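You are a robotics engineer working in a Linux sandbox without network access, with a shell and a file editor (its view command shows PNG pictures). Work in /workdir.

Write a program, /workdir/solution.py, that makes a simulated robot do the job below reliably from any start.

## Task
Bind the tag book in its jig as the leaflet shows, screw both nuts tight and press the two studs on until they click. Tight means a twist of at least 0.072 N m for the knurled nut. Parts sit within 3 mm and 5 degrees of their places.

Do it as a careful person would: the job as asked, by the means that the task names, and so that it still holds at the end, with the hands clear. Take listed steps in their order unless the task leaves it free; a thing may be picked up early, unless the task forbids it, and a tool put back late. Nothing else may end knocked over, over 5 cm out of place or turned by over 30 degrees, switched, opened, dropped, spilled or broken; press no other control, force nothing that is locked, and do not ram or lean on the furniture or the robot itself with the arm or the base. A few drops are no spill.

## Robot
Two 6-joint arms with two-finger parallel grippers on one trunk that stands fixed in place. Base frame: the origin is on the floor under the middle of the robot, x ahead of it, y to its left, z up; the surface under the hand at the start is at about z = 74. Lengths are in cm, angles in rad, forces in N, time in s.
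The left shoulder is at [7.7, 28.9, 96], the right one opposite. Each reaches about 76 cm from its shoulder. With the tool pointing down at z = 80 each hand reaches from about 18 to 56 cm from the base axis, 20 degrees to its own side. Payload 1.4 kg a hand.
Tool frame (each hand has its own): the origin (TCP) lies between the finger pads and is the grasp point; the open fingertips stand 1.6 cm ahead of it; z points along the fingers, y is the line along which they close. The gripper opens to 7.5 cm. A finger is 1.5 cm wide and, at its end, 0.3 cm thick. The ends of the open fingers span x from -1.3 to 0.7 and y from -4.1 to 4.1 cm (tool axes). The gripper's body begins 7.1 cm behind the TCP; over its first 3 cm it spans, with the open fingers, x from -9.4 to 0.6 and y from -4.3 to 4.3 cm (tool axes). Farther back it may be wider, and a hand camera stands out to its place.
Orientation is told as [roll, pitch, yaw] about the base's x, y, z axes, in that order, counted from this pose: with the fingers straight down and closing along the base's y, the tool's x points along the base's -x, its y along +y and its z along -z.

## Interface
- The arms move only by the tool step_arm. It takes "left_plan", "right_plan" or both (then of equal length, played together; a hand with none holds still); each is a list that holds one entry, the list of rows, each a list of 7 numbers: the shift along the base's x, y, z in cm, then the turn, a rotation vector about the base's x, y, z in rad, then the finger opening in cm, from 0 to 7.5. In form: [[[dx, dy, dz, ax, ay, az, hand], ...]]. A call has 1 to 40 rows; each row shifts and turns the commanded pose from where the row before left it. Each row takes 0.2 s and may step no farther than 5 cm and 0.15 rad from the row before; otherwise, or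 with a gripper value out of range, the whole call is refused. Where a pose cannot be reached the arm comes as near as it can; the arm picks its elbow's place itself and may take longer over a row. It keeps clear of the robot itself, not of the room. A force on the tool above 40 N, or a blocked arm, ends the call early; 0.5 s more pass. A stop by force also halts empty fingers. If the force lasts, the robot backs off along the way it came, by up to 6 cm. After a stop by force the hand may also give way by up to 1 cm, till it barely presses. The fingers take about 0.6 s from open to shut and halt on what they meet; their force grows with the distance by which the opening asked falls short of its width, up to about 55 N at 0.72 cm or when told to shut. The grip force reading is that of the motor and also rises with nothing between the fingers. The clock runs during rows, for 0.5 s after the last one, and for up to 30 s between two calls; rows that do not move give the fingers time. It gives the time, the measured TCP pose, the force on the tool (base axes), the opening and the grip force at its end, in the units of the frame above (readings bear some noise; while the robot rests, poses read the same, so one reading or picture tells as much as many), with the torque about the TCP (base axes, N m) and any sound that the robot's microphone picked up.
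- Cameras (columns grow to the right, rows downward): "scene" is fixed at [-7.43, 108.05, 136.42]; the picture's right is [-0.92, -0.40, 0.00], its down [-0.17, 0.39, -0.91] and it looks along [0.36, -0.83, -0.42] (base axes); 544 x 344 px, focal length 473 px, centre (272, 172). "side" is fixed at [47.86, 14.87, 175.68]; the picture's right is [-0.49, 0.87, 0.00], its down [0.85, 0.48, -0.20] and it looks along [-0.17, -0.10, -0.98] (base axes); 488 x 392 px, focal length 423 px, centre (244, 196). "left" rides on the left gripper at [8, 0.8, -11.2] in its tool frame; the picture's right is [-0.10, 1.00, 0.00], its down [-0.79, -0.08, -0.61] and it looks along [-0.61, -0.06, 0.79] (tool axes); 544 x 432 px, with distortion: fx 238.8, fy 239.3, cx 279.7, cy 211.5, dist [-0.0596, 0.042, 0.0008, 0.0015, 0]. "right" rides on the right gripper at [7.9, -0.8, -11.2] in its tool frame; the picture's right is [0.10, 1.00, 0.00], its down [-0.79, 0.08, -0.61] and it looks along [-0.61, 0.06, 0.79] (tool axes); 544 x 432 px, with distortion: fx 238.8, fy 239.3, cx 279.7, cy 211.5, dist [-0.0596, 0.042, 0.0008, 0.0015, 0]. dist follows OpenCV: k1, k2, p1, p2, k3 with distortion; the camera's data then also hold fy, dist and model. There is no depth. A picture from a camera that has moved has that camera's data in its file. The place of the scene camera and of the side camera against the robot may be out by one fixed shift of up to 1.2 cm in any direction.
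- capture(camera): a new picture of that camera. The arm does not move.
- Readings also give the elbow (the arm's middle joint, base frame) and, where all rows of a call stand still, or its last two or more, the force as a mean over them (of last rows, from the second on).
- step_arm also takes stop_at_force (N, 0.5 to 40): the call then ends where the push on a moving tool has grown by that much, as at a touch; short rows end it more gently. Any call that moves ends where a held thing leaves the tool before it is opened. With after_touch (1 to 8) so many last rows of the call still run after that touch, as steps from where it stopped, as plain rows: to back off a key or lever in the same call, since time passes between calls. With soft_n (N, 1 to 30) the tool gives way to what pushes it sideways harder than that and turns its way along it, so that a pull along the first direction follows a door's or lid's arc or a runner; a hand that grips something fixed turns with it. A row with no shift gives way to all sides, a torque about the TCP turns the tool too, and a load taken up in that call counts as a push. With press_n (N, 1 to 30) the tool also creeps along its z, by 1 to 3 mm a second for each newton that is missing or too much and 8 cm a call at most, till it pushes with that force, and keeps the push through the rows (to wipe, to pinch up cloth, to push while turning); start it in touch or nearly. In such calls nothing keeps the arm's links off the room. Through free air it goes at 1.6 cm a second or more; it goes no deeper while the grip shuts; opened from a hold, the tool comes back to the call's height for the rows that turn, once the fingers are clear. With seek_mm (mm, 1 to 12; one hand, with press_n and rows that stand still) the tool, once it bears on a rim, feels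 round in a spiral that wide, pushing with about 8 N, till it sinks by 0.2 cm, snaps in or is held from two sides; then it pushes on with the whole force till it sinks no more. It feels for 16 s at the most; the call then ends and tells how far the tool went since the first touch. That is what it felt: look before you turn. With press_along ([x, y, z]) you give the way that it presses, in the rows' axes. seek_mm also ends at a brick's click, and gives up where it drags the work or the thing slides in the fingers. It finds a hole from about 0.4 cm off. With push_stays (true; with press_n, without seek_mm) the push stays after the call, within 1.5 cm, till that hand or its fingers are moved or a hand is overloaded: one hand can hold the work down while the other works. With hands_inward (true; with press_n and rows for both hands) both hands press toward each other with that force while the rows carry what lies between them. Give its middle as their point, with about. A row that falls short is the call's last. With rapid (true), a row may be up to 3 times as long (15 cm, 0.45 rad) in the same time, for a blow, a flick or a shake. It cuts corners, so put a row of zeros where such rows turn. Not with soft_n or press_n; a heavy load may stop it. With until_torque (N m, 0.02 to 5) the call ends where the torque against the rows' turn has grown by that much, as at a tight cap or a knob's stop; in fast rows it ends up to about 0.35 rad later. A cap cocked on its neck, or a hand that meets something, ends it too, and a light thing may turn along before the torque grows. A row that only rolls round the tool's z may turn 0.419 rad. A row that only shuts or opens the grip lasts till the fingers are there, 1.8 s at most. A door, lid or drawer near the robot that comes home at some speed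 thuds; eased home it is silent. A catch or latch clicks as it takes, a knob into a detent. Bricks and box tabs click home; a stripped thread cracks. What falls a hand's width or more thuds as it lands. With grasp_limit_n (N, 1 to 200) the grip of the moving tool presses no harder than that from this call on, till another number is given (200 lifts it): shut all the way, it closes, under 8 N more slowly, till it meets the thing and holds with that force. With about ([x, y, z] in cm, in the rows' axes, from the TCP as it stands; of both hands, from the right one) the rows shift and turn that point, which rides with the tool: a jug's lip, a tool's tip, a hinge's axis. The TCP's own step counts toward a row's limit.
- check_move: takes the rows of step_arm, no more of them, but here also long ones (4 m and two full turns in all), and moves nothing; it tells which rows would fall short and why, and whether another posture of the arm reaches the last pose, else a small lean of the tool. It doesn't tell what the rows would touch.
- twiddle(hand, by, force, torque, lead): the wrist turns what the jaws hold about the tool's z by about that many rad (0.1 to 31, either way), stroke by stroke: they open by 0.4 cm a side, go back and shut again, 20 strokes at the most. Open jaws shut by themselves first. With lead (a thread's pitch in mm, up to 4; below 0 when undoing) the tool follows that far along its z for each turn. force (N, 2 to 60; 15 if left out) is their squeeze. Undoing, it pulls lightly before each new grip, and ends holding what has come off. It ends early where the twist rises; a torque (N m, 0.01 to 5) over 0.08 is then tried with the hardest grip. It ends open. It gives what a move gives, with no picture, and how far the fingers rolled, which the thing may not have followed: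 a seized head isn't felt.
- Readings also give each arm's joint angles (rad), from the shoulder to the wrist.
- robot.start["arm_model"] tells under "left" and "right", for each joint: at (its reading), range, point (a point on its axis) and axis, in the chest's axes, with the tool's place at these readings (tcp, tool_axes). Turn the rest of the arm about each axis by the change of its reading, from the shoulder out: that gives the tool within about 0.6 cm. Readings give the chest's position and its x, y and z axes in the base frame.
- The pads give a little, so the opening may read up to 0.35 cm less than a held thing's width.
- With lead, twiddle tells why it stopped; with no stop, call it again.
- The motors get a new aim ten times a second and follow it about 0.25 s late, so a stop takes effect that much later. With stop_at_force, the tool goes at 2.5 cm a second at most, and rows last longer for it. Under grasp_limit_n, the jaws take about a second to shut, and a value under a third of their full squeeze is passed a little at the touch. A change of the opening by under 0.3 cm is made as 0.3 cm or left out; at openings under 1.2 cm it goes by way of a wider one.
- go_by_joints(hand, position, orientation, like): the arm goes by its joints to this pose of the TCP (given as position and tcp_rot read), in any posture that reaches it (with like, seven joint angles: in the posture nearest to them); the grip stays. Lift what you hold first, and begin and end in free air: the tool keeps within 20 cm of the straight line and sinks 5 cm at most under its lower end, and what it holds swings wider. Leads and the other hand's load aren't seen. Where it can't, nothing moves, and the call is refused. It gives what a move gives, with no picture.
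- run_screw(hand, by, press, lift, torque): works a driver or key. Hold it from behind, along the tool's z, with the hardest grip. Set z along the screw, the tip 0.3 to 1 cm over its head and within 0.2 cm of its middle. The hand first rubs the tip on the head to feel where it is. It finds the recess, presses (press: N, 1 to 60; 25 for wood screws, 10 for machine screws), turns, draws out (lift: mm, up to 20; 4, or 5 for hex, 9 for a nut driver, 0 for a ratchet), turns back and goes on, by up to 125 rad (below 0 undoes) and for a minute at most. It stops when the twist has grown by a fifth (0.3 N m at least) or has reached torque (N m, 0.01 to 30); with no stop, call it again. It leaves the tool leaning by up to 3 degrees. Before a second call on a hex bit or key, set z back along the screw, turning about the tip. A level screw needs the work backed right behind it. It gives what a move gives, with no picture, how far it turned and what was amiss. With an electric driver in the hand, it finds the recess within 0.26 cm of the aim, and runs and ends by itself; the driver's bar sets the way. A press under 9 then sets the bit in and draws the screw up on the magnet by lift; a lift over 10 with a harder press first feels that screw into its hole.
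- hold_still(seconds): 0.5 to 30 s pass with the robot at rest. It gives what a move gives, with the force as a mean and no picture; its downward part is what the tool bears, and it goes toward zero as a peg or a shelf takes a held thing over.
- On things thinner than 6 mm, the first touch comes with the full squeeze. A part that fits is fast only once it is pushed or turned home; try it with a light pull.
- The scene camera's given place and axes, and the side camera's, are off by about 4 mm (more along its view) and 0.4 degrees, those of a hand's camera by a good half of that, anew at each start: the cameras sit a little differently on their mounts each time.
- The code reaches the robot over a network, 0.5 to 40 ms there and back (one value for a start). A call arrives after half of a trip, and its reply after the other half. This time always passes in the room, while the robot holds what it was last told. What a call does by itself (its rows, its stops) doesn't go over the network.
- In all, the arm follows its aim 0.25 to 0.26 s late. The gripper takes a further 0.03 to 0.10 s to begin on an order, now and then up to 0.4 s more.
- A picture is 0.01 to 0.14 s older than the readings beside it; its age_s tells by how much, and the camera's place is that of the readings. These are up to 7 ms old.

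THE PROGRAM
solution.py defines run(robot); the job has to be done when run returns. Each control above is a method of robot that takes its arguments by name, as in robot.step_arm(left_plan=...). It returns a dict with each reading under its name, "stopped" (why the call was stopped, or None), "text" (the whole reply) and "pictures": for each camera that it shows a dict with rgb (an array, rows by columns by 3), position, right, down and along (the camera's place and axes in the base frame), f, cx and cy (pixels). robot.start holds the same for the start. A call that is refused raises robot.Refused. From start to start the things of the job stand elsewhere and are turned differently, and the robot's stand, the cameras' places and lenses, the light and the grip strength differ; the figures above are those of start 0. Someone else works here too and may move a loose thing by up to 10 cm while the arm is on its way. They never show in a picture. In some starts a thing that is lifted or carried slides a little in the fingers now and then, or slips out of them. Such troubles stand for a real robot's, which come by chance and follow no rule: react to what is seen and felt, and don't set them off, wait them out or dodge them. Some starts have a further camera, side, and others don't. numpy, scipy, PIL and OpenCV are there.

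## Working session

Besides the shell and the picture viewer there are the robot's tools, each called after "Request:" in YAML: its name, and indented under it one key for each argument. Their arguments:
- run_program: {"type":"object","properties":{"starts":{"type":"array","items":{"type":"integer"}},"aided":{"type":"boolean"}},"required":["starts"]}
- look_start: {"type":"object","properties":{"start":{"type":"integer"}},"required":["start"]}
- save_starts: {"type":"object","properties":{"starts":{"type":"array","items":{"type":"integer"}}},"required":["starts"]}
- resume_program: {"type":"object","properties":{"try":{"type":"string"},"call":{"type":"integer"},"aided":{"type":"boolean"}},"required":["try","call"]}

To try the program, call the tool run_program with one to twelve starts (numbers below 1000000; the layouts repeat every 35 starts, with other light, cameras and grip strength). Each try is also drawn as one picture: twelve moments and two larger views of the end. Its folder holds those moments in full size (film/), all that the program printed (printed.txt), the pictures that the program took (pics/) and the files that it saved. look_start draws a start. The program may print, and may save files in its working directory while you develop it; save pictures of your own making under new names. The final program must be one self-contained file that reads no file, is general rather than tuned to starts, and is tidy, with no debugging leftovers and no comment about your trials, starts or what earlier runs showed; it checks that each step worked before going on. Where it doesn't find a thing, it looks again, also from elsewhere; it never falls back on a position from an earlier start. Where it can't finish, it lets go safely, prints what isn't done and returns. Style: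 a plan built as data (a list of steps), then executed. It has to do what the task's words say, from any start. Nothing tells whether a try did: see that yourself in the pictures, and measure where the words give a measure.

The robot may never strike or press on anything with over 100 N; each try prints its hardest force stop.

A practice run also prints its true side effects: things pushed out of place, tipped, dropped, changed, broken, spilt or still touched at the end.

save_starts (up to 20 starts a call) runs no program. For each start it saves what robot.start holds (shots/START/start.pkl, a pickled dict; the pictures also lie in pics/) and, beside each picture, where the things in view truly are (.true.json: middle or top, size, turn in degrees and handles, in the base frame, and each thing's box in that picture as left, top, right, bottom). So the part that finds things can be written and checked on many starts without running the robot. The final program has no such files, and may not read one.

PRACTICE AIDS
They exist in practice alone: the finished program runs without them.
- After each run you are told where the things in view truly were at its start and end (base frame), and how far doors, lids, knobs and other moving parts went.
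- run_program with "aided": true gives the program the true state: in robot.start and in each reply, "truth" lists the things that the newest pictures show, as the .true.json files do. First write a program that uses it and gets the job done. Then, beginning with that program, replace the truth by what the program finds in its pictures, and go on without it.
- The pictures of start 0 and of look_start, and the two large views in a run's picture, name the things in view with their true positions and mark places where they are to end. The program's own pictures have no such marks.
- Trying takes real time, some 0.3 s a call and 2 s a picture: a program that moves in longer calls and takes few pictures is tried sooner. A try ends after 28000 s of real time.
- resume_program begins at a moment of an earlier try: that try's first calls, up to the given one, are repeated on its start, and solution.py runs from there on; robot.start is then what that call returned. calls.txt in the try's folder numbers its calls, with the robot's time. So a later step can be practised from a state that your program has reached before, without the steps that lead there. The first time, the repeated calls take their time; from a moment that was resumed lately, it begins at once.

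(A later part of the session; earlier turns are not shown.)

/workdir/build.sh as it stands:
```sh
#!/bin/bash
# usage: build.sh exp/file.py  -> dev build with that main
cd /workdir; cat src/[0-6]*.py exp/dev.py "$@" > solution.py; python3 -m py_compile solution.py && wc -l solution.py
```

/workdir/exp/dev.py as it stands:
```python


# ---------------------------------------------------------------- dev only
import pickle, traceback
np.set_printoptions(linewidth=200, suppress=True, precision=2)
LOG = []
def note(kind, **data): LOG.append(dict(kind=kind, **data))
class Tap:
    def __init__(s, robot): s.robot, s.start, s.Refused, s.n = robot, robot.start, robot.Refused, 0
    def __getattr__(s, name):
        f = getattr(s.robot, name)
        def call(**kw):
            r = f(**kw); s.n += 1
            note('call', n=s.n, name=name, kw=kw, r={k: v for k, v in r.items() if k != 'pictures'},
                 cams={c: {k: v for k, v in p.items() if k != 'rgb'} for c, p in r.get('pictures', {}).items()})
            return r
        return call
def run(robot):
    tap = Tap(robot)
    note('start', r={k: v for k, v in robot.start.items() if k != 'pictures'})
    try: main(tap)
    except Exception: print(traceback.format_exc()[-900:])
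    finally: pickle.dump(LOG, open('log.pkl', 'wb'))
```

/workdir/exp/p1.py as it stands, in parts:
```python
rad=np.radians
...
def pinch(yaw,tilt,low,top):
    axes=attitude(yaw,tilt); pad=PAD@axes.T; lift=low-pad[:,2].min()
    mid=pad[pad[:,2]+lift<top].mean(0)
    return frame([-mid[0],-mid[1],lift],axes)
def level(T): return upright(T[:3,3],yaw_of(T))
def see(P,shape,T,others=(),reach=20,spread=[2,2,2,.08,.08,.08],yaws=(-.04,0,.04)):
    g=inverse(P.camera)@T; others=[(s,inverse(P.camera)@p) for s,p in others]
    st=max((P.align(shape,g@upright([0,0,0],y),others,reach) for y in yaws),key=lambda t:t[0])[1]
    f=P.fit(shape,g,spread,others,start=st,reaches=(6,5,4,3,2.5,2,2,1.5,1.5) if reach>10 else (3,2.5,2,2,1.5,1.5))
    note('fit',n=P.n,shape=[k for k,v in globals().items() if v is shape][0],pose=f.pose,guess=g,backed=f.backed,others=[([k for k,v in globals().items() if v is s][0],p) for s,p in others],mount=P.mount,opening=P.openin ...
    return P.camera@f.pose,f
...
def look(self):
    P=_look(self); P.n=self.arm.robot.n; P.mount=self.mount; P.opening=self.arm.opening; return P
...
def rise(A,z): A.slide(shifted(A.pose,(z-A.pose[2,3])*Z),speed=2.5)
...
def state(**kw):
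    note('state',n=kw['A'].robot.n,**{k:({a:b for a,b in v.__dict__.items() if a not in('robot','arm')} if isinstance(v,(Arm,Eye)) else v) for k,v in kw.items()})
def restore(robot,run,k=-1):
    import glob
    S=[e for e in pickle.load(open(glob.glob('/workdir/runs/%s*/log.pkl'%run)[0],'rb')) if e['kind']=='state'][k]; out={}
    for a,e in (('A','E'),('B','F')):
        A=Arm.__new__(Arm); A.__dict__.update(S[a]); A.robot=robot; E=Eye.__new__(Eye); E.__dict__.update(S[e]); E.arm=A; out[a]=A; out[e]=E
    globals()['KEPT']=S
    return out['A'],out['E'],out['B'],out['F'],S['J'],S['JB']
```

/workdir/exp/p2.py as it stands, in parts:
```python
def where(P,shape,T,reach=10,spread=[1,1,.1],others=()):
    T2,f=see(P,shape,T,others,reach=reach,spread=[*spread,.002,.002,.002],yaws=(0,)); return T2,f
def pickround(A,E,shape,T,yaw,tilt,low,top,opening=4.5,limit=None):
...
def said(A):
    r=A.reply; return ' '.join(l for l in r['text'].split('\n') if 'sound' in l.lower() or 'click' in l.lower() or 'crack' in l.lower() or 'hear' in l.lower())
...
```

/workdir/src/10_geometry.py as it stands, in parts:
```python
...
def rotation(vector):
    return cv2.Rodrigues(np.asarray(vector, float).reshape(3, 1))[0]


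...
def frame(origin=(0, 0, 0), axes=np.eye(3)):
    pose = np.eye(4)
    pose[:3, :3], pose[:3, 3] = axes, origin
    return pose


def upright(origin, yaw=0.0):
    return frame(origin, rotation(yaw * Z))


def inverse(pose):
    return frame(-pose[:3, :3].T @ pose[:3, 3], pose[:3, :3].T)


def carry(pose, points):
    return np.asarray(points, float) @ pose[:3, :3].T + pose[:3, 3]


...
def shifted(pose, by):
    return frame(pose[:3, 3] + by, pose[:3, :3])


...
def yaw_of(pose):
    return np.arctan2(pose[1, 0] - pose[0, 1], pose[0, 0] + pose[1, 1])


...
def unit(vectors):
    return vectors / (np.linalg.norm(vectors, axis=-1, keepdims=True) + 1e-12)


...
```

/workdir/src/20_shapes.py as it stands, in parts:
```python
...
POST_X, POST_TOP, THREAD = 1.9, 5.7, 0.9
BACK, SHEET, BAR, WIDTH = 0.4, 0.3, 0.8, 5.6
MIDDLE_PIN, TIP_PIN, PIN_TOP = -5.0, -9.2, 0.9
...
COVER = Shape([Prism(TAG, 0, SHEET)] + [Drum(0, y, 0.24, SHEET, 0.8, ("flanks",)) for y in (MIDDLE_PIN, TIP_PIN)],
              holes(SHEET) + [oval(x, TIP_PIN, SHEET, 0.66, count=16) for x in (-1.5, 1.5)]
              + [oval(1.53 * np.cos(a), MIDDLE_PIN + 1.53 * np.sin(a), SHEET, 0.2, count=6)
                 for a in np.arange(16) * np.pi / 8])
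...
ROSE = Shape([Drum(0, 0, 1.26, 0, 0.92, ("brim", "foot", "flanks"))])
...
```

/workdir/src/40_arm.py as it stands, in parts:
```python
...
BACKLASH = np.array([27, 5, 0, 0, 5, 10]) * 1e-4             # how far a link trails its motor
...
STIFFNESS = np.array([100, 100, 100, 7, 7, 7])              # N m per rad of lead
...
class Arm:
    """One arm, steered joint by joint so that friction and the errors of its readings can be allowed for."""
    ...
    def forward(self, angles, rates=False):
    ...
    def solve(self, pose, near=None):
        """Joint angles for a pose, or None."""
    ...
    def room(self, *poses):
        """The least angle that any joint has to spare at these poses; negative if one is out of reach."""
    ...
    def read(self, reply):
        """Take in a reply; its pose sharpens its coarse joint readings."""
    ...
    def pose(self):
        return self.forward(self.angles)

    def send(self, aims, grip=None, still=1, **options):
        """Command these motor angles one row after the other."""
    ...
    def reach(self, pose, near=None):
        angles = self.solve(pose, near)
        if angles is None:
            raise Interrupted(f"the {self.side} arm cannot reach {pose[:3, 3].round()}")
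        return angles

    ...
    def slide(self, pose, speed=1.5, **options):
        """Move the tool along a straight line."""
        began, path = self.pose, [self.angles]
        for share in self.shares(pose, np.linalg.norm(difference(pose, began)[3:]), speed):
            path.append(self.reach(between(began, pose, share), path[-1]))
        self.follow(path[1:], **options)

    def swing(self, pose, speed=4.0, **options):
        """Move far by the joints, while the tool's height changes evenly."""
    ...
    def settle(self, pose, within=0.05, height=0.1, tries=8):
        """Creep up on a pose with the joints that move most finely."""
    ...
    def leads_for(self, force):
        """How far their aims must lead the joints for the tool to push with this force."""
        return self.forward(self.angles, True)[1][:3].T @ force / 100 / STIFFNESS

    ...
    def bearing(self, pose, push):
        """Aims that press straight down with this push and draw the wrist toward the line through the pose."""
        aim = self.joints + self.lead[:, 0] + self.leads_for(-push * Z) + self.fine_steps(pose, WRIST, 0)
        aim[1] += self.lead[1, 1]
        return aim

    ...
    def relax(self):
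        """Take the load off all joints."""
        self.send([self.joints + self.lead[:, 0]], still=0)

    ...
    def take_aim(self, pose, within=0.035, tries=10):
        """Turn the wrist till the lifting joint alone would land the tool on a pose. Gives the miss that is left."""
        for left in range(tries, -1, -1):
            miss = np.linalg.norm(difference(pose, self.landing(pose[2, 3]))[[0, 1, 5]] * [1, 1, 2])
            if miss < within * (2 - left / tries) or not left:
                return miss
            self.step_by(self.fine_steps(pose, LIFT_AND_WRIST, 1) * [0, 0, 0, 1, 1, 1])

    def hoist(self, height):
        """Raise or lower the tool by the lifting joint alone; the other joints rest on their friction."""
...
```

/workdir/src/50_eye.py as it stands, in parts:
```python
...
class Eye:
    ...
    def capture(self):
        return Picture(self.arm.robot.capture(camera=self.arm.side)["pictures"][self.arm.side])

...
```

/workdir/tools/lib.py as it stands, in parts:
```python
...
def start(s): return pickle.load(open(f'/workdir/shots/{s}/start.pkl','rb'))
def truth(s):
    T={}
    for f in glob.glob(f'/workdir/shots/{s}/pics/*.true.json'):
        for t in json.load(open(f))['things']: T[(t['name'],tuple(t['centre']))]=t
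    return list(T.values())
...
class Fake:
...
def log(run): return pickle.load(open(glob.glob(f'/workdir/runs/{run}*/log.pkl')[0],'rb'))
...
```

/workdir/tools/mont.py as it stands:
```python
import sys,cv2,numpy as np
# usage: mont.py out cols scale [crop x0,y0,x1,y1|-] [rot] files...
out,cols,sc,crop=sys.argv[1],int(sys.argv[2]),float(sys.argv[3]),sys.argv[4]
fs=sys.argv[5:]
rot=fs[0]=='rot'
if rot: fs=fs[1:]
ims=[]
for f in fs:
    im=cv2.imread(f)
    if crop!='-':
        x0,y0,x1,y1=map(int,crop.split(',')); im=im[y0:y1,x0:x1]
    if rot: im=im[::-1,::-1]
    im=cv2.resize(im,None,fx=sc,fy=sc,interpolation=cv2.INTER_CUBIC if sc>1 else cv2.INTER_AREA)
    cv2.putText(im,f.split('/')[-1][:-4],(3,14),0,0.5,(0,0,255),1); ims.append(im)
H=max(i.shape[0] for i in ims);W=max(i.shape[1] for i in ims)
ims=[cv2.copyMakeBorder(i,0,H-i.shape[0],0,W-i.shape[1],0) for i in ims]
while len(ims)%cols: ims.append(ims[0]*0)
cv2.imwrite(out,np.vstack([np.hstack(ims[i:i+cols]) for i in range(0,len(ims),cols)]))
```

```bash
cd /workdir; cat >> exp/p2.py <<'EOF'
def arc(A,first,centre,angle,push=0,step=.08,**kw):
    n=int(abs(angle)/step*1.3)+2; path=[A.angles]
    for s in (1-np.cos(np.linspace(0,np.pi,n+1)[1:]))/2:
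        path.append(A.reach(frame(centre)@upright([0,0,0],s*angle)@frame(-centre)@first,path[-1]))
    way=np.zeros(6); last=A.angles; aims=[]
    for q in path[1:]:
        mv=np.abs(q-last)>4e-4; way,last=np.where(mv,np.sign(q-last),way),np.where(mv,q,last)
        ff=A.forward(q,True)[1][:3].T@(-push*Z)/100/STIFFNESS
        aims.append(q-A.offsets+A.lead[:,0]+way*(A.lead[:,1]+BACKLASH)+ff)
    A.send(aims,**kw); return (A.aim-A.joints-A.lead[:,0]-way*A.lead[:,1]-ff)*1e3
def tell(robot,E):
    r=robot.capture(camera=E.arm.side); T=r.get('truth',[])
    return [(t['centre'],t['yaw'],t['tilt']) for t in T if t['name']=='back cover' or (t['name']=='knurled nut' and t['centre'][2]>78)]
EOF
cat > exp/x10.py <<'EOF'
def main(robot):
    A,E,B,F,J,JB=restore(robot,'016'); C,held=KEPT['C'],KEPT['held']; y0=rad(10); top=POST_TOP-4.5
    held=inverse(A.pose)@shifted(A.pose@held,[.1,-.03,-.045]); own=inverse(held)
    def at(z,yaw): return frame(carry(C,[-POST_X,0,z]),rotation(yaw*Z))@own
    now=lambda:((carry(inverse(C),(A.pose@held)[:3,3])-[-POST_X,0,top])*10).round(1)
    z0=at(top,y0)[2,3]; c=carry(C,[-POST_X,0,0])
    A.hoist(z0+.4); m=A.take_aim(at(top,y0)); A.hoist(z0-.5); print(now(),said(A)); A.hoist(z0-.9); print(now(),said(A),tell(robot,E))
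    state(A=A,E=E,B=B,F=F,J=J,JB=JB,C=C,held=held)
    y=y0; z=top+now()[2]/10
    for k in range(8):
        for j in range(2):
            d=(rad(-65)-y)/(2-j); lag=arc(A,at(z,y),c,d,push=2); y+=d; print(k,'turn',now(),lag.round(),A.reply['left_ft_torque'][2],said(A),tell(robot,E) if j else '')
        z=top+now()[2]/10
        if z<top-.85: break
        A.relax(); A.send([],grip=2.6,still=3); arc(A,at(z,y),c,rad(80),step=.12); y+=rad(80); a=now(); A.settle(at(z,y),.06,.1,4); print('   back',a,now()); A.send([],grip=0,still=4,grasp_limit_n=15)
        state(A=A,E=E,B=B,F=F,J=J,JB=JB,C=C,held=held,z=z,y=y)
EOF
./build.sh exp/p1.py exp/p2.py exp/x10.py
```

```text
825 solution.py
```

Request:
resume_program:
  try: "016_start0"
  call: 470
  aided: true

```text
start 0: the program ran to its end; ended at 917 s after 66 calls; force stops 0; side effects: book nut0 is still touched; picture: runs/018_start0/film.png
truly, at the start (base frame, cm): spacer bar middle [46.1, 40.1, 75.0], turned -91.0 degrees; pink page middle [46.8, 28.9, 76.0], turned -87.0 degrees; spacer bar middle [34.5, -25.5, 75.0], turned -105.0 degrees; cream page middle [37.2, -14.6, 76.0], turned -104.0 degrees; spacer bar middle [36.9, 39.6, 75.0], turned -85.0 degrees; gold page middle [37.6, 28.4, 76.0], turned -87.0 degrees; spacer bar middle [43.4, -27.7, 75.0], turned -99.0 degrees; teal front cover middle [46.1, -16.8, 75.9], turned -104.0 degrees; knurled nut middle [52.9, 26.3, 75.3], turned -87.0 degrees; knurled nut middle [52.6, -15.4, 75.3], turned -104.0 degrees; red rose stud middle [53.2, 32.9, 75.6], turned -87.0 degrees; blue jewel stud middle [51.6, -21.8, 75.3], turned -104.0 degrees; back cover middle [47.0, 6.0, 78.2], turned -90.0 degrees; binding jig middle [47.0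, 6.0, 74.8], turned -90.0 degrees; cover tray middle [42.2, -20.0, 74.7], turned -104.0 degrees; page tray middle [43.5, 32.7, 74.7], turned -87.0 degrees
truly, at the end (base frame, cm): spacer bar middle [47.0, 11.3, 76.2], turned -90.0 degrees; pink page middle [46.9, 6.1, 77.1], turned -90.0 degrees; spacer bar middle [46.9, 11.3, 78.4], turned -90.0 degrees; cream page middle [46.9, 6.1, 78.2], turned -90.0 degrees; spacer bar middle [47.0, 11.3, 77.3], turned -90.0 degrees; gold page middle [46.9, 6.1, 79.3], turned -90.0 degrees; spacer bar middle [47.0, 11.3, 79.4], turned -90.0 degrees; teal front cover middle [46.8, 6.0, 80.3], turned -91.0 degrees; knurled nut middle [45.0, 11.3, 81.3], turned 92.0 degrees; knurled nut middle [52.7, -15.4, 75.3], turned -104.0 degrees; red rose stud middle [53.2, 32.8, 75.6], turned -87.0 degrees; blue jewel stud middle [51.6, -21.8, 75.3], turned -104.0 degrees; back cover middle [47.0, 6.0, 78.2], turned -90.0 degrees; binding jig middle [47.0, 6.0, 74.8], turned -90.0 degrees; page tray middle [43.5, 32.7, 74.7], turned -87.0 degrees; tag book leaflet middle [69.4, 4.4, 87.3], turned -91.0 degrees
[-0.6 -0.1 -2.7] 
[-0.5 -0.1 -4.2]  [([45.1, 11.3, 81.4], -76.0, 0), ([47.0, 6.0, 78.2], -89.0, 0)]
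0 turn [-1.3  0.4 -4.2] [ -0.  10. -19.  18.   0.  -4.] 0.1  
0 turn [-0.9  1.  -4.6] [  1.   7. -14.  13.  -1.  -4.] 0.1  [([45.0, 11.4, 81.4], -151.0, 1), ([46.9, 6.1, 78.3], -90.0, 0)]
   back [-0.1  1.1 -4. ] [-0.3  0.  -4.1]
1 turn [-0.7  0.5 -4.7] [ -0.   7. -15.  16.  -1.  -2.] 0.09  
1 turn [-0.7  1.  -4.9] [  1.   8. -17.  17.  -2.  -6.] 0.12  [([45.0, 11.3, 81.4], 130.0, 0), ([47.0, 6.0, 78.2], -90.0, 0)]
   back [-0.3  0.5 -4. ] [-0.5  0.6 -5.6]
2 turn [-1.1  0.5 -6. ] [  1.   4. -14.  14.   2.  -1.] 0.08  
2 turn [-1.   0.8 -6.4] [ -0.   7. -21.  23.  -3.  -5.] 0.13  [([45.0, 11.3, 81.4], 51.0, 0), ([46.9, 6.0, 78.3], -90.0, 0)]
   back [ 0.4  1.  -6.4] [ 0.1 -0.  -6.4]
3 turn [-1.2  0.5 -6.9] [  0.   6. -14.  13.  -0.  -6.] 0.11  
3 turn [-0.7  0.8 -7.4] [  1.   3. -11.  11.  -1.  -6.] 0.1  [([45.1, 11.3, 81.3], -29.0, 0), ([47.0, 6.0, 78.2], -90.0, 0)]
   back [ 0.7  1.  -6.3] [-0.2 -0.3 -7. ]
4 turn [-1.   0.6 -7.9] [ -1.   5. -11.  10.  -5.  -8.] 0.1  
4 turn [-1.1  1.2 -8.3] [  3.   9. -22.  22.   2.  -3.] 0.1  [([45.0, 11.4, 81.3], -109.0, 1), ([46.9, 6.1, 78.3], -90.0, 1)]
   back [ 0.6  1.3 -7.8] [-0.1 -0.5 -7.6]
5 turn [-1.   0.2 -7.9] [  1.   9. -17.  16.   4.  -4.] 0.09  
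5 turn [-0.8  0.7 -8.5] [  1.   8. -17.  18.  -0. -10.] 0.09  [([45.1, 11.3, 81.3], 172.0, 0), ([47.0, 6.0, 78.2], -90.0, 0)]
   back [ 0.6  0.7 -7.5] [ 0.2 -0.  -7.9]
6 turn [-0.7  0.  -8.1] [ -0.   7. -11.  11.  -1. -10.] 0.09  
6 turn [-0.6 -0.  -8.6] [  2.   6. -14.  16.   4.  -7.] 0.12  [([45.0, 11.3, 81.3], 92.0, 0), ([47.0, 6.0, 78.2], -90.0, 0)]
```

```bash
cd /workdir; cat > exp/x11.py <<'EOF'
def main(robot):
    A,E,B,F,J,JB=restore(robot,'018'); C,held=KEPT['C'],KEPT['held']; top=POST_TOP-4.5; own=inverse(held); y=KEPT['y']
    def at(z,yaw): return frame(carry(C,[-POST_X,0,z]),rotation(yaw*Z))@own
    now=lambda:((carry(inverse(C),(A.pose@held)[:3,3])-[-POST_X,0,top])*10).round(1)
    c=carry(C,[-POST_X,0,0]); z=top-.75
    for k in range(22):
        d=rad(-85)-y; lag=arc(A,at(z,y),c,d,push=1.5,step=.12); y+=d; a=now(); tq=A.reply['left_ft_torque'][2]; s=said(A)
        A.relax(); A.send([],grip=2.6,still=3); arc(A,at(z,y),c,rad(120),step=.14); y+=rad(120); b=now()
        r=robot.capture(camera='left'); t=[t for t in r['truth'] if t['name']=='knurled nut' and t['centre'][2]>78][0]; bc=[t for t in r['truth'] if t['name']=='back cover'][0]
        print(k,a,lag.round()[3:],tq,s,b,t['centre'],t['foot_top_z'],t['yaw'],bc['centre'],bc['yaw'])
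        A.send([],grip=0,still=4,grasp_limit_n=15)
        state(A=A,E=E,B=B,F=F,J=J,JB=JB,C=C,held=held,z=z,y=y)
EOF
./build.sh exp/p1.py exp/p2.py exp/x11.py; cd tools; python3 -c "
from lib import *
print([e['n'] for e in log('018') if e['kind']=='state'])"; tail -1 ../runs/018*/calls.txt
```

```text
821 solution.py
[8, 19, 30, 38, 47, 55, 63]
536 917.4 s capture
```

Request:
resume_program:
  try: "018_start0"
  call: 533
  aided: true

```text
start 0: the program ran to its end; ended at 1220 s after 115 calls; force stops 0; side effects: book nut0 is still touched; picture: runs/019_start0/film.png
truly, at the start (base frame, cm): spacer bar middle [46.1, 40.1, 75.0], turned -91.0 degrees; pink page middle [46.8, 28.9, 76.0], turned -87.0 degrees; spacer bar middle [34.5, -25.5, 75.0], turned -105.0 degrees; cream page middle [37.2, -14.6, 76.0], turned -104.0 degrees; spacer bar middle [36.9, 39.6, 75.0], turned -85.0 degrees; gold page middle [37.6, 28.4, 76.0], turned -87.0 degrees; spacer bar middle [43.4, -27.7, 75.0], turned -99.0 degrees; teal front cover middle [46.1, -16.8, 75.9], turned -104.0 degrees; knurled nut middle [52.9, 26.3, 75.3], turned -87.0 degrees; knurled nut middle [52.6, -15.4, 75.3], turned -104.0 degrees; red rose stud middle [53.2, 32.9, 75.6], turned -87.0 degrees; blue jewel stud middle [51.6, -21.8, 75.3], turned -104.0 degrees; back cover middle [47.0, 6.0, 78.2], turned -90.0 degrees; binding jig middle [47.0, 6.0, 74.8], turned -90.0 degrees; cover tray middle [42.2, -20.0, 74.7], turned -104.0 degrees; page tray middle [43.5, 32.7, 74.7], turned -87.0 degrees
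truly, at the end (base frame, cm): spacer bar middle [47.1, 11.3, 76.2], turned -91.0 degrees; pink page middle [46.9, 6.1, 77.1], turned -91.0 degrees; spacer bar middle [47.0, 11.3, 78.4], turned -91.0 degrees; cream page middle [46.9, 6.0, 78.2], turned -91.0 degrees; spacer bar middle [47.1, 11.3, 77.3], turned -91.0 degrees; gold page middle [46.9, 6.0, 79.3], turned -91.0 degrees; spacer bar middle [47.1, 11.3, 79.5], turned -91.0 degrees; teal front cover middle [46.8, 6.0, 80.3], turned -92.0 degrees; knurled nut middle [45.1, 11.3, 80.9], turned -93.0 degrees; knurled nut middle [52.7, -15.4, 75.3], turned -104.0 degrees; red rose stud middle [53.2, 32.8, 75.6], turned -87.0 degrees; blue jewel stud middle [51.6, -21.8, 75.3], turned -104.0 degrees; back cover middle [47.0, 6.0, 78.2], turned -90.0 degrees; binding jig middle [47.0, 6.0, 74.8], turned -90.0 degrees; page tray middle [43.5, 32.7, 74.7], turned -87.0 degrees; tag book leaflet middle [69.4, 4.4, 87.3], turned -91.0 degrees
  9. -3.] 0.06  [ 0.3  0.8 -5.6] [45.1, 11.3, 81.2] [80.4, 81.9] -48.0 [47.0, 6.0, 78.2] -90.0
5 [-0.7  0.2 -7. ] [22.  7. -0.] 0.08  [-0.2  0.1 -5.3] [45.1, 11.3, 81.1] [80.4, 81.9] -165.0 [47.0, 6.0, 78.2] -90.0
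6 [-1.   0.4 -6.9] [10.  7. -0.] 0.09  [ 0.2  1.  -4.3] [45.1, 11.3, 81.1] [80.4, 81.9] 75.0 [47.0, 6.0, 78.2] -90.0
7 [-1.  -0.1 -5.9] [23. 12. -4.] 0.07  [-0.7  0.5 -3.7] [45.1, 11.4, 81.1] [80.3, 81.8] -45.0 [47.0, 6.0, 78.2] -90.0
8 [-0.8  0.8 -5.4] [20.  6. -0.] 0.05  [-0.4  0.8 -4.7] [45.1, 11.4, 81.1] [80.3, 81.8] -163.0 [47.0, 6.1, 78.2] -90.0
9 [-1.2  0.3 -6.6] [18.  8.  2.] 0.08  [ 0.1  0.6 -3.8] [45.1, 11.4, 81.0] [80.3, 81.8] 77.0 [47.0, 6.1, 78.2] -90.0
10 [-0.9  0.  -5.3] [15. 14.  4.] 0.08  [-0.6  1.6 -4.4] [45.1, 11.4, 81.0] [80.3, 81.8] -43.0 [47.0, 6.1, 78.2] -90.0
11 [-0.9  0.4 -6.3] [19.  9.  6.] 0.1  [ 0.5  1.4 -4. ] [45.1, 11.4, 81.0] [80.2, 81.7] -162.0 [47.0, 6.1, 78.2] -90.0
12 [-1.  -0.6 -5.6] [19. 14.  8.] 0.11  [-0.4  1.2 -3.3] [45.1, 11.4, 81.0] [80.2, 81.7] 78.0 [47.0, 6.1, 78.2] -90.0
13 [-1.  -0.  -5.1] [23.  8.  4.] 0.08  [-0.3  1.6 -4. ] [45.1, 11.4, 80.9] [80.2, 81.7] -42.0 [47.0, 6.1, 78.2] -90.0
14 [-0.2  4.5 -6.1] [ 21. -10.   1.] 0.11  [ 0.6  2.1 -2.7] [45.1, 11.4, 80.9] [80.2, 81.7] -87.0 [47.0, 6.1, 78.2] -91.0
15 [-0.4  6.  -5.7] [14. -7.  4.] 0.14  [ 0.7  2.2 -3. ] [45.1, 11.4, 80.9] [80.2, 81.7] -89.0 [47.0, 6.1, 78.2] -91.0
16 [-0.3  5.2 -5.3] [ 8. -5.  3.] 0.15  [ 0.   1.2 -3.2] [45.1, 11.3, 80.9] [80.2, 81.7] -90.0 [47.0, 6.0, 78.2] -91.0
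17 [-0.1  3.7 -5.9] [21. -4.  6.] 0.14  [ 0.1  1.4 -3.1] [45.1, 11.4, 80.9] [80.2, 81.7] -91.0 [47.0, 6.1, 78.2] -91.0
18 [-0.4  5.7 -5.8] [21. -6.  8.] 0.13  [ 1.2  2.  -2.1] [45.1, 11.4, 80.9] [80.1, 81.7] -92.0 [47.0, 6.1, 78.2] -91.0
Traceback (most recent call last):
  File "solution.py", line 694, in run
    try: main(tap)
         ~~~~^^^^^
  File "solution.py", line 816, in main
    d=rad(-85)-y; lag=arc(A,at(z,y),c,d,push=1.5,step=.12); y+=d; a=now(); tq=A.reply['left_ft_torque'][2]; s=said(A)
                      ~~~^^^^^^^^^^^^^^^^^^^^^^^^^^^^^^^^^
  File "solution.py", line 806, in arc
    A.send(aims,**kw); return (A.aim-A.joints-A.lead[:,0]-way*A.lead[:,1]-ff)*1e3
    ~~~~~~^^^^^^^^^^^
  File "solution.py", line 478, in send
    raise Interrupted(f"the {self.side} arm stopped: {self.reply['stopped']}")
<run_path>.Interrupted: the left arm stopped: stopped in row 22 (left hand): the held thing left the tool; the commanded pose is now the measured one
```

```bash
cd /workdir; head -5 runs/019*/printed.txt; cat > exp/x12.py <<'EOF'
def main(robot):
    A,E,B,F,J,JB=restore(robot,'019',13); C,held=KEPT['C'],KEPT['held']; top=POST_TOP-4.5; own=inverse(held); y=KEPT['y']
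    def at(z,yaw): return frame(carry(C,[-POST_X,0,z]),rotation(yaw*Z))@own
    now=lambda:((carry(inverse(C),(A.pose@held)[:3,3])-[-POST_X,0,top])*10).round(1)
    c=carry(C,[-POST_X,0,0]); z=top-.8
    A.send([],grip=2.6,still=3); y=rad(10); A.slide(at(z,y)); A.settle(at(z,y),.05,.05); A.send([],grip=0,still=5,grasp_limit_n=200); print(now(),A.reply['left_grasp_force'])
    for k in range(32):
        d=rad(-8 if k<4 else -2.5); first=at(z,y); y+=d
        q=A.reach(at(z,y),A.angles); way=np.sign(q-A.reach(first,A.angles)); ff=A.leads_for(-1.5*Z)
        aim=q-A.offsets+A.lead[:,0]+way*(A.lead[:,1]+BACKLASH)+ff; A.send([(A.aim+aim)/2,aim],still=2)
        r=robot.capture(camera='left'); t=[t for t in r['truth'] if t['name']=='knurled nut' and t['centre'][2]>78][0]; bc=[t for t in r['truth'] if t['name']=='back cover'][0]
        print(round(np.degrees(y)),'%.1f'%np.degrees(yaw_of(A.pose@held)),now(),((q-A.angles)*1e3).round()[3:],A.reply['left_ft_torque'][2],said(A),t['yaw'],bc['centre'][2],bc['yaw'])
EOF
./build.sh exp/p1.py exp/p2.py exp/x12.py; cd tools; python3 -c "
from lib import *
print([533+e['n'] for e in log('019') if e['kind']=='state'][13])"
```

```text
0 [-0.7  0.2 -8.8] [ 26.   4. -12.] 0.1  [ 1.4 -0.7 -6.7] [45.1, 11.3, 81.3] [80.5, 82.0] 72.0 [47.0, 6.0, 78.2] -90.0
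1 [-0.7  0.5 -7.9] [24.  5. -7.] 0.07  [-0.1 -0.2 -5.9] [45.1, 11.3, 81.2] [80.5, 82.0] -48.0 [47.0, 6.0, 78.2] -90.0
2 [-0.9  0.5 -7.7] [21.  4. -4.] 0.09  [-0.2  0.5 -6. ] [45.1, 11.3, 81.2] [80.5, 82.0] -167.0 [47.0, 6.0, 78.2] -90.0
3 [-0.8  0.3 -7.6] [16. 11.  1.] 0.09  [-0.   0.5 -5.9] [45.1, 11.3, 81.2] [80.4, 81.9] 73.0 [47.0, 6.0, 78.2] -90.0
4 [-0.9  0.1 -7.5] [15.  9. -3.] 0.06  [ 0.3  0.8 -5.6] [45.1, 11.3, 81.2] [80.4, 81.9] -48.0 [47.0, 6.0, 78.2] -90.0
821 solution.py
617
```

Request:
resume_program:
  try: "019_start0"
  call: 617
  aided: true

```text
start 0: the program ran to its end; ended at 1191 s after 70 calls; force stops 0; side effects: book nut0 is still touched; picture: runs/020_start0/film.png
truly, at the start (base frame, cm): spacer bar middle [46.1, 40.1, 75.0], turned -91.0 degrees; pink page middle [46.8, 28.9, 76.0], turned -87.0 degrees; spacer bar middle [34.5, -25.5, 75.0], turned -105.0 degrees; cream page middle [37.2, -14.6, 76.0], turned -104.0 degrees; spacer bar middle [36.9, 39.6, 75.0], turned -85.0 degrees; gold page middle [37.6, 28.4, 76.0], turned -87.0 degrees; spacer bar middle [43.4, -27.7, 75.0], turned -99.0 degrees; teal front cover middle [46.1, -16.8, 75.9], turned -104.0 degrees; knurled nut middle [52.9, 26.3, 75.3], turned -87.0 degrees; knurled nut middle [52.6, -15.4, 75.3], turned -104.0 degrees; red rose stud middle [53.2, 32.9, 75.6], turned -87.0 degrees; blue jewel stud middle [51.6, -21.8, 75.3], turned -104.0 degrees; back cover middle [47.0, 6.0, 78.2], turned -90.0 degrees; binding jig middle [47.0, 6.0, 74.8], turned -90.0 degrees; cover tray middle [42.2, -20.0, 74.7], turned -104.0 degrees; page tray middle [43.5, 32.7, 74.7], turned -87.0 degrees
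truly, at the end (base frame, cm): spacer bar middle [47.1, 11.3, 76.2], turned -91.0 degrees; pink page middle [46.9, 6.1, 77.2], turned -91.0 degrees; spacer bar middle [47.0, 11.4, 78.4], turned -92.0 degrees; cream page middle [46.9, 6.1, 78.2], turned -91.0 degrees; spacer bar middle [47.1, 11.3, 77.3], turned -91.0 degrees; gold page middle [46.8, 6.1, 79.3], turned -92.0 degrees; spacer bar middle [47.1, 11.3, 79.5], turned -91.0 degrees; teal front cover middle [46.8, 6.1, 80.3], turned -92.0 degrees; knurled nut middle [45.1, 11.4, 80.9], turned -131.0 degrees; knurled nut middle [52.7, -15.4, 75.3], turned -104.0 degrees; red rose stud middle [53.2, 32.8, 75.6], turned -87.0 degrees; blue jewel stud middle [51.6, -21.8, 75.3], turned -104.0 degrees; back cover middle [47.0, 6.1, 78.3], turned -91.0 degrees; binding jig middle [47.0, 6.0, 74.8], turned -90.0 degrees; page tray middle [43.5, 32.7, 74.7], turned -87.0 degrees; tag book leaflet middle [69.4, 4.4, 87.3], turned -91.0 degrees
[-0.3 -0.3 -8.5] 54.8
2 2.0 [-1.  -0.3 -8.6] [ 5.  7. -2.] 0.1  -50.0 78.3 -90.0
-6 -5.9 [-1.2 -0.3 -8.5] [ 6.  3. -4.] 0.14  -58.0 78.3 -90.0
-14 -14.0 [-1.5  0.  -8.9] [16.  5. -2.] 0.17  -66.0 78.3 -90.0
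-22 -21.8 [-1.7  0.3 -8.8] [17. -3. -4.] 0.16  -74.0 78.3 -90.0
-24 -24.2 [-1.8  0.3 -8.8] [20. -6. -6.] 0.14  -76.0 78.3 -90.0
-27 -26.6 [-1.8  0.3 -8.8] [20. -9. -8.] 0.15  -79.0 78.3 -90.0
-29 -29.1 [-1.6  0.3 -9.3] [15. -9. -8.] 0.14  -81.0 78.3 -90.0
-32 -31.7 [-0.9  0.3 -9.2] [10. -6. -5.] 0.19  -84.0 78.3 -91.0
-34 -34.1 [-0.9  0.5 -9.2] [14. -3. -6.] 0.13  -86.0 78.3 -91.0
-37 -36.5 [-1.   0.5 -9.1] [18. -7. -9.] 0.2  -88.0 78.3 -91.0
-39 -39.1 [-1.   0.6 -9.1] [19. -5. -6.] 0.19  -91.0 78.3 -91.0
-42 -41.3 [-0.9  0.9 -9.2] [ 23.  -5. -11.] 0.19  -93.0 78.3 -91.0
-44 -43.9 [-0.8  0.9 -9. ] [17. -5. -9.] 0.2  -96.0 78.3 -91.0
-47 -46.3 [-1.  1. -9.] [ 25.  -9. -11.] 0.21  -98.0 78.3 -91.0
-49 -48.6 [-1.1  1.2 -9.1] [ 33.  -8. -14.] 0.19  -100.0 78.3 -91.0
-52 -50.9 [-1.   1.2 -9. ] [ 32.  -9. -17.] 0.2  -103.0 78.3 -91.0
-54 -53.6 [-0.9  1.3 -9.1] [ 35.  -8. -15.] 0.24  -105.0 78.3 -91.0
-57 -56.0 [-0.7  1.4 -9.1] [ 34.  -8. -16.] 0.21  -108.0 78.3 -91.0
-59 -58.4 [-0.7  1.6 -9.1] [ 33.  -7. -17.] 0.26  -110.0 78.3 -91.0
-62 -60.7 [-0.9  1.5 -9.2] [ 43. -11. -21.] 0.28  -112.0 78.3 -91.0
-64 -63.1 [-0.6  1.5 -9.2] [ 34.  -9. -23.] 0.27  -115.0 78.3 -91.0
-67 -65.6 [-0.4  1.4 -9.2] [ 35. -12. -23.] 0.27  -117.0 78.3 -91.0
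-69 -68.1 [-0.4  1.3 -9.2] [ 37. -10. -23.] 0.27  -120.0 78.3 -91.0
-72 -70.7 [-0.4  1.4 -9.3] [ 42.  -7. -22.] 0.33  -122.0 78.3 -91.0
-74 -73.0 [-0.3  1.5 -9.3] [ 42.  -6. -25.] 0.35  -124.0 78.3 -91.0
-77 -75.6 [-0.3  1.5 -9.4] [ 42.  -4. -24.] 0.35  -127.0 78.3 -91.0
-79 -78.2 [-0.2  1.6 -9.3] [ 39.  -2. -20.] 0.34  -129.0 78.3 -91.0
-82 -80.5 [-0.1  1.7 -9.2] [ 39.  -0. -25.] 0.32  -130.0 78.3 -91.0
-84 -82.9 [-0.2  1.9 -9.3] [ 43.  -1. -27.] 0.28  -130.0 78.3 -91.0
-87 -85.7 [-0.1  2.3 -9.4] [ 45.  -1. -19.] 0.3  -131.0 78.3 -91.0
-89 -88.5 [-0.1  2.2 -9.7] [ 33.   0. -14.] 0.21  -131.0 78.3 -91.0
-92 -91.1 [-0.1  2.6 -9.7] [ 35.  -3. -13.] 0.23  -131.0 78.3 -91.0
```

```bash
cd /workdir; cat > exp/x13.py <<'EOF'
def main(robot):
    A,E,B,F,J,JB=restore(robot,'019',11); C,held=KEPT['C'],KEPT['held']; top=POST_TOP-4.5; own=inverse(held); y=KEPT['y']
    def at(z,yaw): return frame(carry(C,[-POST_X,0,z]),rotation(yaw*Z))@own
    now=lambda:((carry(inverse(C),(A.pose@held)[:3,3])-[-POST_X,0,top])*10).round(1)
    c=carry(C,[-POST_X,0,0]); z=top-.8
    for k in range(6):
        A.relax(); A.send([],grip=2.6,still=3); arc(A,at(z,y),c,rad(25)-y,step=.14); y=rad(25); A.settle(at(z,y),.08,.1,3); A.send([],grip=0,still=5,grasp_limit_n=35)
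        try: lag=arc(A,at(z,y),c,rad(-100),push=1.5,step=.1,until_torque=.06); why=''
        except Interrupted as e: why=str(e)[21:]
        y=yaw_of(A.pose@held); print(k,round(np.degrees(y)),now(),A.reply['left_ft_torque'][2],A.reply['left_grasp_force'],why,said(A),tell(robot,E))
    A.relax(); A.send([],grip=4,still=3); rise(A,88); state(A=A,E=E,B=B,F=F,J=J,JB=JB,C=C)
    held=pickround(A,E,ROSE,frame([53.72,32.02,74.58]),rad(0),rad(-30),.2,.9,opening=5,limit=200); own=inverse(held); y0=rad(-25)
    def at(z): return frame(carry(C,[0,MIDDLE_PIN,z]),rotation(y0*Z))@own
    now=lambda:((carry(inverse(C),(A.pose@held)[:3,3])-[0,MIDDLE_PIN,PIN_TOP])*10).round(1)
    A.swing(at(4)); A.slide(at(PIN_TOP+.4))
    for k in range(3):
        P=E.look(); T,f=where(P,ROSE,A.pose@held,reach=2,spread=[.1,.1,.05]); held=inverse(A.pose)@T; own=inverse(held)
        C,g=see(P,COVER,C,[(ROSE,T)],reach=6,spread=[.5,.5,.3,.02,.02,.03],yaws=(0,))
        A.take_aim(at(PIN_TOP)); A.hoist(at(PIN_TOP-.5)[2,3]); print('peck',now(),'%.2f %.2f'%(f.backed,g.backed),said(A))
        if now()[2]<-1.5: break
        held=inverse(A.pose)@shifted(A.pose@held,unit(T[:3,3]-P.camera[:3,3])*now()[2]/10/.45); own=inverse(held)
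        A.hoist(at(PIN_TOP+.5)[2,3])
    state(A=A,E=E,B=B,F=F,J=J,JB=JB,C=C,held=held)
    for f in (3,5,8,11,14,17,20,24):
        aim=A.bearing(at(SHEET),f); A.send([(A.aim+aim)/2,aim],still=3); print(f,now(),A.reply['left_ft_force'],said(A))
    A.relax(); A.send([],grip=5,still=3); rise(A,86); E.look()
EOF
./build.sh exp/p1.py exp/p2.py exp/x13.py; cd tools; python3 -c "
from lib import *
print([533+e['n'] for e in log('019') if e['kind']=='state'][11])"
```

```text
835 solution.py
605
```

Request:
resume_program:
  try: "019_start0"
  call: 605
  aided: true

```text
start 0: the program ran to its end; ended at 1298 s after 100 calls; force stops 0; side effects: none; picture: runs/021_start0/film.png
truly, at the start (base frame, cm): spacer bar middle [46.1, 40.1, 75.0], turned -91.0 degrees; pink page middle [46.8, 28.9, 76.0], turned -87.0 degrees; spacer bar middle [34.5, -25.5, 75.0], turned -105.0 degrees; cream page middle [37.2, -14.6, 76.0], turned -104.0 degrees; spacer bar middle [36.9, 39.6, 75.0], turned -85.0 degrees; gold page middle [37.6, 28.4, 76.0], turned -87.0 degrees; spacer bar middle [43.4, -27.7, 75.0], turned -99.0 degrees; teal front cover middle [46.1, -16.8, 75.9], turned -104.0 degrees; knurled nut middle [52.9, 26.3, 75.3], turned -87.0 degrees; knurled nut middle [52.6, -15.4, 75.3], turned -104.0 degrees; red rose stud middle [53.2, 32.9, 75.6], turned -87.0 degrees; blue jewel stud middle [51.6, -21.8, 75.3], turned -104.0 degrees; back cover middle [47.0, 6.0, 78.2], turned -90.0 degrees; binding jig middle [47.0, 6.0, 74.8], turned -90.0 degrees; cover tray middle [42.2, -20.0, 74.7], turned -104.0 degrees; page tray middle [43.5, 32.7, 74.7], turned -87.0 degrees
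truly, at the end (base frame, cm): spacer bar middle [47.1, 11.3, 76.2], turned -91.0 degrees; pink page middle [46.9, 6.0, 77.1], turned -91.0 degrees; spacer bar middle [47.0, 11.3, 78.4], turned -91.0 degrees; cream page middle [46.9, 6.0, 78.2], turned -91.0 degrees; spacer bar middle [47.0, 11.3, 77.3], turned -91.0 degrees; gold page middle [46.8, 6.0, 79.3], turned -92.0 degrees; spacer bar middle [47.0, 11.3, 79.5], turned -91.0 degrees; teal front cover middle [46.8, 6.0, 80.3], turned -92.0 degrees; knurled nut middle [45.1, 11.3, 80.9], turned -107.0 degrees; knurled nut middle [52.7, -15.4, 75.3], turned -104.0 degrees; red rose stud middle [46.8, 6.4, 81.2], turned -112.0 degrees; blue jewel stud middle [51.6, -21.8, 75.3], turned -104.0 degrees; back cover middle [47.0, 6.0, 78.2], turned -90.0 degrees; binding jig middle [47.0, 6.0, 74.8], turned -90.0 degrees; tag book leaflet middle [69.4, 4.4, 87.3], turned -91.0 degrees; cover tray middle [42.3, -20.0, 74.7], turned -104.0 degrees
0 -75 [-1.   2.4 -9.3] 0.07 31.6   [([45.0, 11.4, 81.0], 98.0, 0), ([46.9, 6.1, 78.3], -90.0, 0)]
1 -75 [ -1.    2.2 -10. ] 0.1 32.9   [([45.0, 11.5, 81.0], -1.0, 1), ([46.9, 6.1, 78.4], -90.0, 1)]
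2 -74 [ 0.   1.7 -8.5] 0.16 32.9   [([45.1, 11.4, 80.9], -96.0, 0), ([47.0, 6.1, 78.3], -91.0, 0)]
3 -10 [-0.7 -1.7 -8.4] -0.16 32.4  stopped in row 11 (left hand): the torque grew by the amount asked; the commanded pose is now the measured one  [([45.1, 11.3, 80.9], -107.0, 0), ([47.0, 6.0, 78.2], -90.0, 0)]
4 -74 [ 0.7  0.9 -8.6] 0.14 30.2   [([45.2, 11.3, 80.9], -109.0, 0), ([47.0, 6.0, 78.2], -91.0, 0)]
5 -74 [ 0.6  0.4 -9.1] 0.1 30.4   [([45.2, 11.3, 80.9], -111.0, 0), ([47.0, 6.0, 78.2], -91.0, 0)]
 at grasp [-0.9  0.1  0.4  3.4  1.2 -4.8] 0.68 [53.69 31.99 74.56]
 held [-0.  -0.1  0.   0.   0.  -0. ] 0.83 2.78 54.9
peck [-0.2 -0.4 -0.7] 0.88 0.82 
peck [ 0.8 -0.7  1.1] 0.91 0.84 
peck [-0.4  0.1 -1.7] 0.88 0.88 
3 [-1.8  0.8 -5.1] [-1.0, 0.3, 2.6] 
5 [-1.8  1.2 -5.8] [-2.4, 2.5, 5.4] 
8 [-2.7  1.5 -6.4] [-2.5, 2.8, 8.1] 
11 [-3.6  2.  -7.1] [1.2, 0.5, 9.5] 
14 [-5.   2.6 -7.7] [-0.8, 1.4, 13.2] 
17 [-5.6  2.5 -9.3] [-1.2, 1.7, 13.5] heard: snap
20 [-6.3  2.9 -9.8] [2.5, -0.9, 15.2] 
24 [ -8.8   4.1 -12.1] [1.0, 0.6, 18.6]
```

```bash
cd /workdir/tools; cat > r3.py <<'EOF'
from lib import *
exec(open('../exp/p1.py').read().split('def level')[0])
st=start(0); A=Arm(Fake(st),'left')
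for jx,jy in ((47,-9),(52,-9),(52,-4),(52,1),(57,-4),(57,1),(57,6),(57,11)):
    out=[]
    for yaw,tilt in ((-90,-20),(-90,-30),(-90,-40),(-90,-50),(90,10),(90,20),(90,25),(90,30),(90,35)):
        g=pinch(rad(yaw),rad(tilt),0,.5); q=[A.solve(frame([jx,jy+5.3,z])@g) for z in (75.8,82,84.5)]
        out.append('%3d:%s'%(tilt,' -- -- --  ' if any(x is None for x in q) else '%.2f %5.2f'%(max(x[2] for x in q),A.room(*[frame([jx,jy+5.3,z])@g for z in (75.8,82,84.5)]))))
    print(jx,jy,' |'.join(out))
for s in range(35):
    T={}
    for t in truth(s): T.setdefault(t['name'],[]).append(t)
    if 'binding jig' in T: j=np.array(T['binding jig'][0]['centre'][:2])
    elif 'back cover' in T: j=np.array(T['back cover'][0]['centre'][:2])
    else: j=None
    def edge(t,sg,x):
        c=np.array(t['centre'][:2]); a=np.radians(t['yaw']+90); n=np.array([-np.sin(a),np.cos(a)])*sg
        return c[1]+(12.5-(x-c[0])*n[0])/n[1]
    if j is None: print(s,'?',[(k,v[0]['centre'][:2]) for k,v in T.items() if 'tray' in k]); continue
    print(s,j,[round(edge(T[n][0],sg,j[0]+d)-j[1],1) for n,sg in (('page tray',-1),('cover tray',1)) for d in(-16,-8) if n in T],end=' ; ')
EOF
python3 r3.py
```

```text
47 -9 -20:0.92  0.26 |-30:1.18  0.54 |-40:1.37  0.78 |-50:1.52  0.70 | 10:1.16 -0.16 | 20:1.33 -0.13 | 25:1.40 -0.12 | 30:1.46 -0.12 | 35:1.51 -0.13
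52 -9 -20: -- -- --   |-30: -- -- --   |-40:0.98  0.45 |-50:1.18  0.68 | 10: -- -- --   | 20:0.93 -0.08 | 25:1.02 -0.08 | 30:1.10 -0.07 | 35:1.16 -0.08
52 -4 -20: -- -- --   |-30:0.98  0.36 |-40:1.16  0.58 |-50:1.30  0.64 | 10:0.95 -0.02 | 20:1.12  0.01 | 25:1.18  0.02 | 30:1.23  0.03 | 35:1.27  0.03
52 1 -20:0.98  0.23 |-30:1.15  0.41 |-40:1.27  0.56 |-50:1.37  0.61 | 10:1.13  0.07 | 20:1.24  0.11 | 25:1.28  0.13 | 30:1.31  0.14 | 35:1.34  0.15
57 -4 -20: -- -- --   |-30: -- -- --   |-40: -- -- --   |-50:0.82  0.28 | 10: -- -- --   | 20: -- -- --   | 25: -- -- --   | 30:0.70  0.06 | 35:0.77  0.06
57 1 -20: -- -- --   |-30: -- -- --   |-40:0.77  0.11 |-50:0.93  0.41 | 10: -- -- --   | 20:0.71  0.05 | 25:0.78  0.16 | 30:0.84  0.17 | 35:0.88  0.17
57 6 -20: -- -- --   |-30: -- -- --   |-40:0.87  0.24 |-50:0.95  0.36 | 10: -- -- --   | 20:0.83  0.14 | 25:0.87  0.21 | 30:0.90  0.26 | 35:0.91  0.29
57 11 -20: -- -- --   |-30:0.84  0.09 |-40:0.90  0.18 |-50:0.92  0.22 | 10:0.82  0.04 | 20:0.88  0.14 | 25:0.89  0.17 | 30:0.89  0.20 | 35:0.89  0.23
0 [47.  6.] [np.float64(13.5), np.float64(13.9), np.float64(-10.3), np.float64(-12.3)] ; 1 ? [('page tray', [48.4, 23.7]), ('cover tray', [49.2, -29.6])]
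2 [57.  1.] [np.float64(15.3), np.float64(15.9), np.float64(-13.1), np.float64(-14.0)] ; 3 [57. -4.] [np.float64(14.8), np.float64(15.6), np.float64(-16.0), np.float64(-16.0)] ; 4 [57.  1.] [np.float64(15.1), np.float64(15.2), np.float64(-12.4), np.float64(-13.0)] ; 5 [47.  1.] [np.float64(14.0), np.float64(15.2), np.float64(-11.9), np.float64(-13.1)] ; 6 ? [('page tray', [48.1, 32.0])]
7 [52. -4.] [np.float64(12.6), np.float64(12.9), np.float64(-13.1), np.float64(-13.6)] ; 8 [47. -4.] [np.float64(13.6), np.float64(12.6), np.float64(-12.0), np.float64(-12.7)] ; 9 ? [('page tray', [53.0, 19.7]), ('cover tray', [52.7, -31.5])]
10 [47.  6.] [np.float64(12.1), np.float64(12.8), np.float64(-13.4), np.float64(-13.4)] ; 11 [42.  1.] [np.float64(16.0), np.float64(16.0), np.float64(-14.1), np.float64(-15.5)] ; 12 [52.  1.] [np.float64(11.9), np.float64(12.6), np.float64(-10.1), np.float64(-11.5)] ; 13 [42.  1.] [np.float64(12.8), np.float64(13.5), np.float64(-12.5), np.float64(-13.4)] ; 14 [52.  1.] [np.float64(11.2), np.float64(11.9), np.float64(-13.4), np.float64(-14.4)] ; 15 [52.  6.] [np.float64(11.9), np.float64(13.4), np.float64(-17.0), np.float64(-16.7)] ; 16 [47. -9.] [np.float64(13.6), np.float64(14.0), np.float64(-9.6), np.float64(-11.0)] ; 17 ? [('page tray', [52.2, 22.0]), ('cover tray', [53.3, -29.7])]
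18 [52. -9.] [np.float64(15.7), np.float64(16.1), np.float64(-16.4), np.float64(-16.3)] ; 19 [52. 11.] [np.float64(10.5), np.float64(12.1), np.float64(-12.2), np.float64(-12.6)] ; 20 [57. -4.] [np.float64(16.0), np.float64(16.0), np.float64(-16.0), np.float64(-16.0)] ; 21 [42.  6.] [np.float64(11.8), np.float64(13.1), np.float64(-11.0), np.float64(-13.4)] ; 22 [42.  6.] [np.float64(10.9), np.float64(12.3)] ; 23 [47. 11.] [np.float64(14.0), np.float64(14.4), np.float64(-13.7), np.float64(-13.6)] ; 24 [47.  6.] [np.float64(12.5), np.float64(13.2), np.float64(-10.9), np.float64(-12.9)] ; 25 ? [('page tray', [48.8, 34.0]), ('cover tray', [48.5, -22.3])]
26 [47.  6.] [np.float64(14.2), np.float64(14.3), np.float64(-16.7), np.float64(-16.6)] ; 27 [52. -9.] [np.float64(11.3), np.float64(13.0), np.float64(-13.7), np.float64(-14.1)] ; 28 ? [('page tray', [44.7, 35.0]), ('cover tray', [42.9, -22.6])]
29 [57. -4.] [np.float64(10.2), np.float64(11.2), np.float64(-14.8), np.float64(-15.8)] ; 30 [47.  1.] [np.float64(11.5), np.float64(11.6), np.float64(-12.5), np.float64(-14.5)] ; 31 [52.  1.] [np.float64(10.6), np.float64(12.9), np.float64(-12.7), np.float64(-13.7)] ; 32 [42. -4.] [np.float64(11.7), np.float64(12.0), np.float64(-13.5), np.float64(-13.9)] ; 33 [52. -4.] [np.float64(14.4), np.float64(15.4), np.float64(-10.0), np.float64(-11.3)] ; 34 [47.  6.] [np.float64(13.0), np.float64(12.5), np.float64(-10.4), np.float64(-10.5)] ; 
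```

```bash
cd /workdir; python3 tools/mont.py v/a.png 2 1.6 - runs/014*/film/05_172s.png runs/014*/film/10_640s.png shots/9/pics/000_scene.png shots/3/pics/000_scene.png; cd tools; python3 -c "
from lib import *
seen=set()
for s in range(35):
    for t in truth(s):
        if not any(k in t['name'] for k in ('spacer','page','cover','nut','stud','jig')): print(s,t['name'],t['centre'],t['size'],t['yaw'],t['foot_top_z'])
" | head -30
```

```text
Traceback (most recent call last):
  File "<string>", line 6, in <module>
    if not any(k in t['name'] for k in ('spacer','page','cover','nut','stud','jig')): print(s,t['name'],t['centre'],t['size'],t['yaw'],t['foot_top_z'])
                                                                                                                    ~^^^^^^^^
KeyError: 'size'
```

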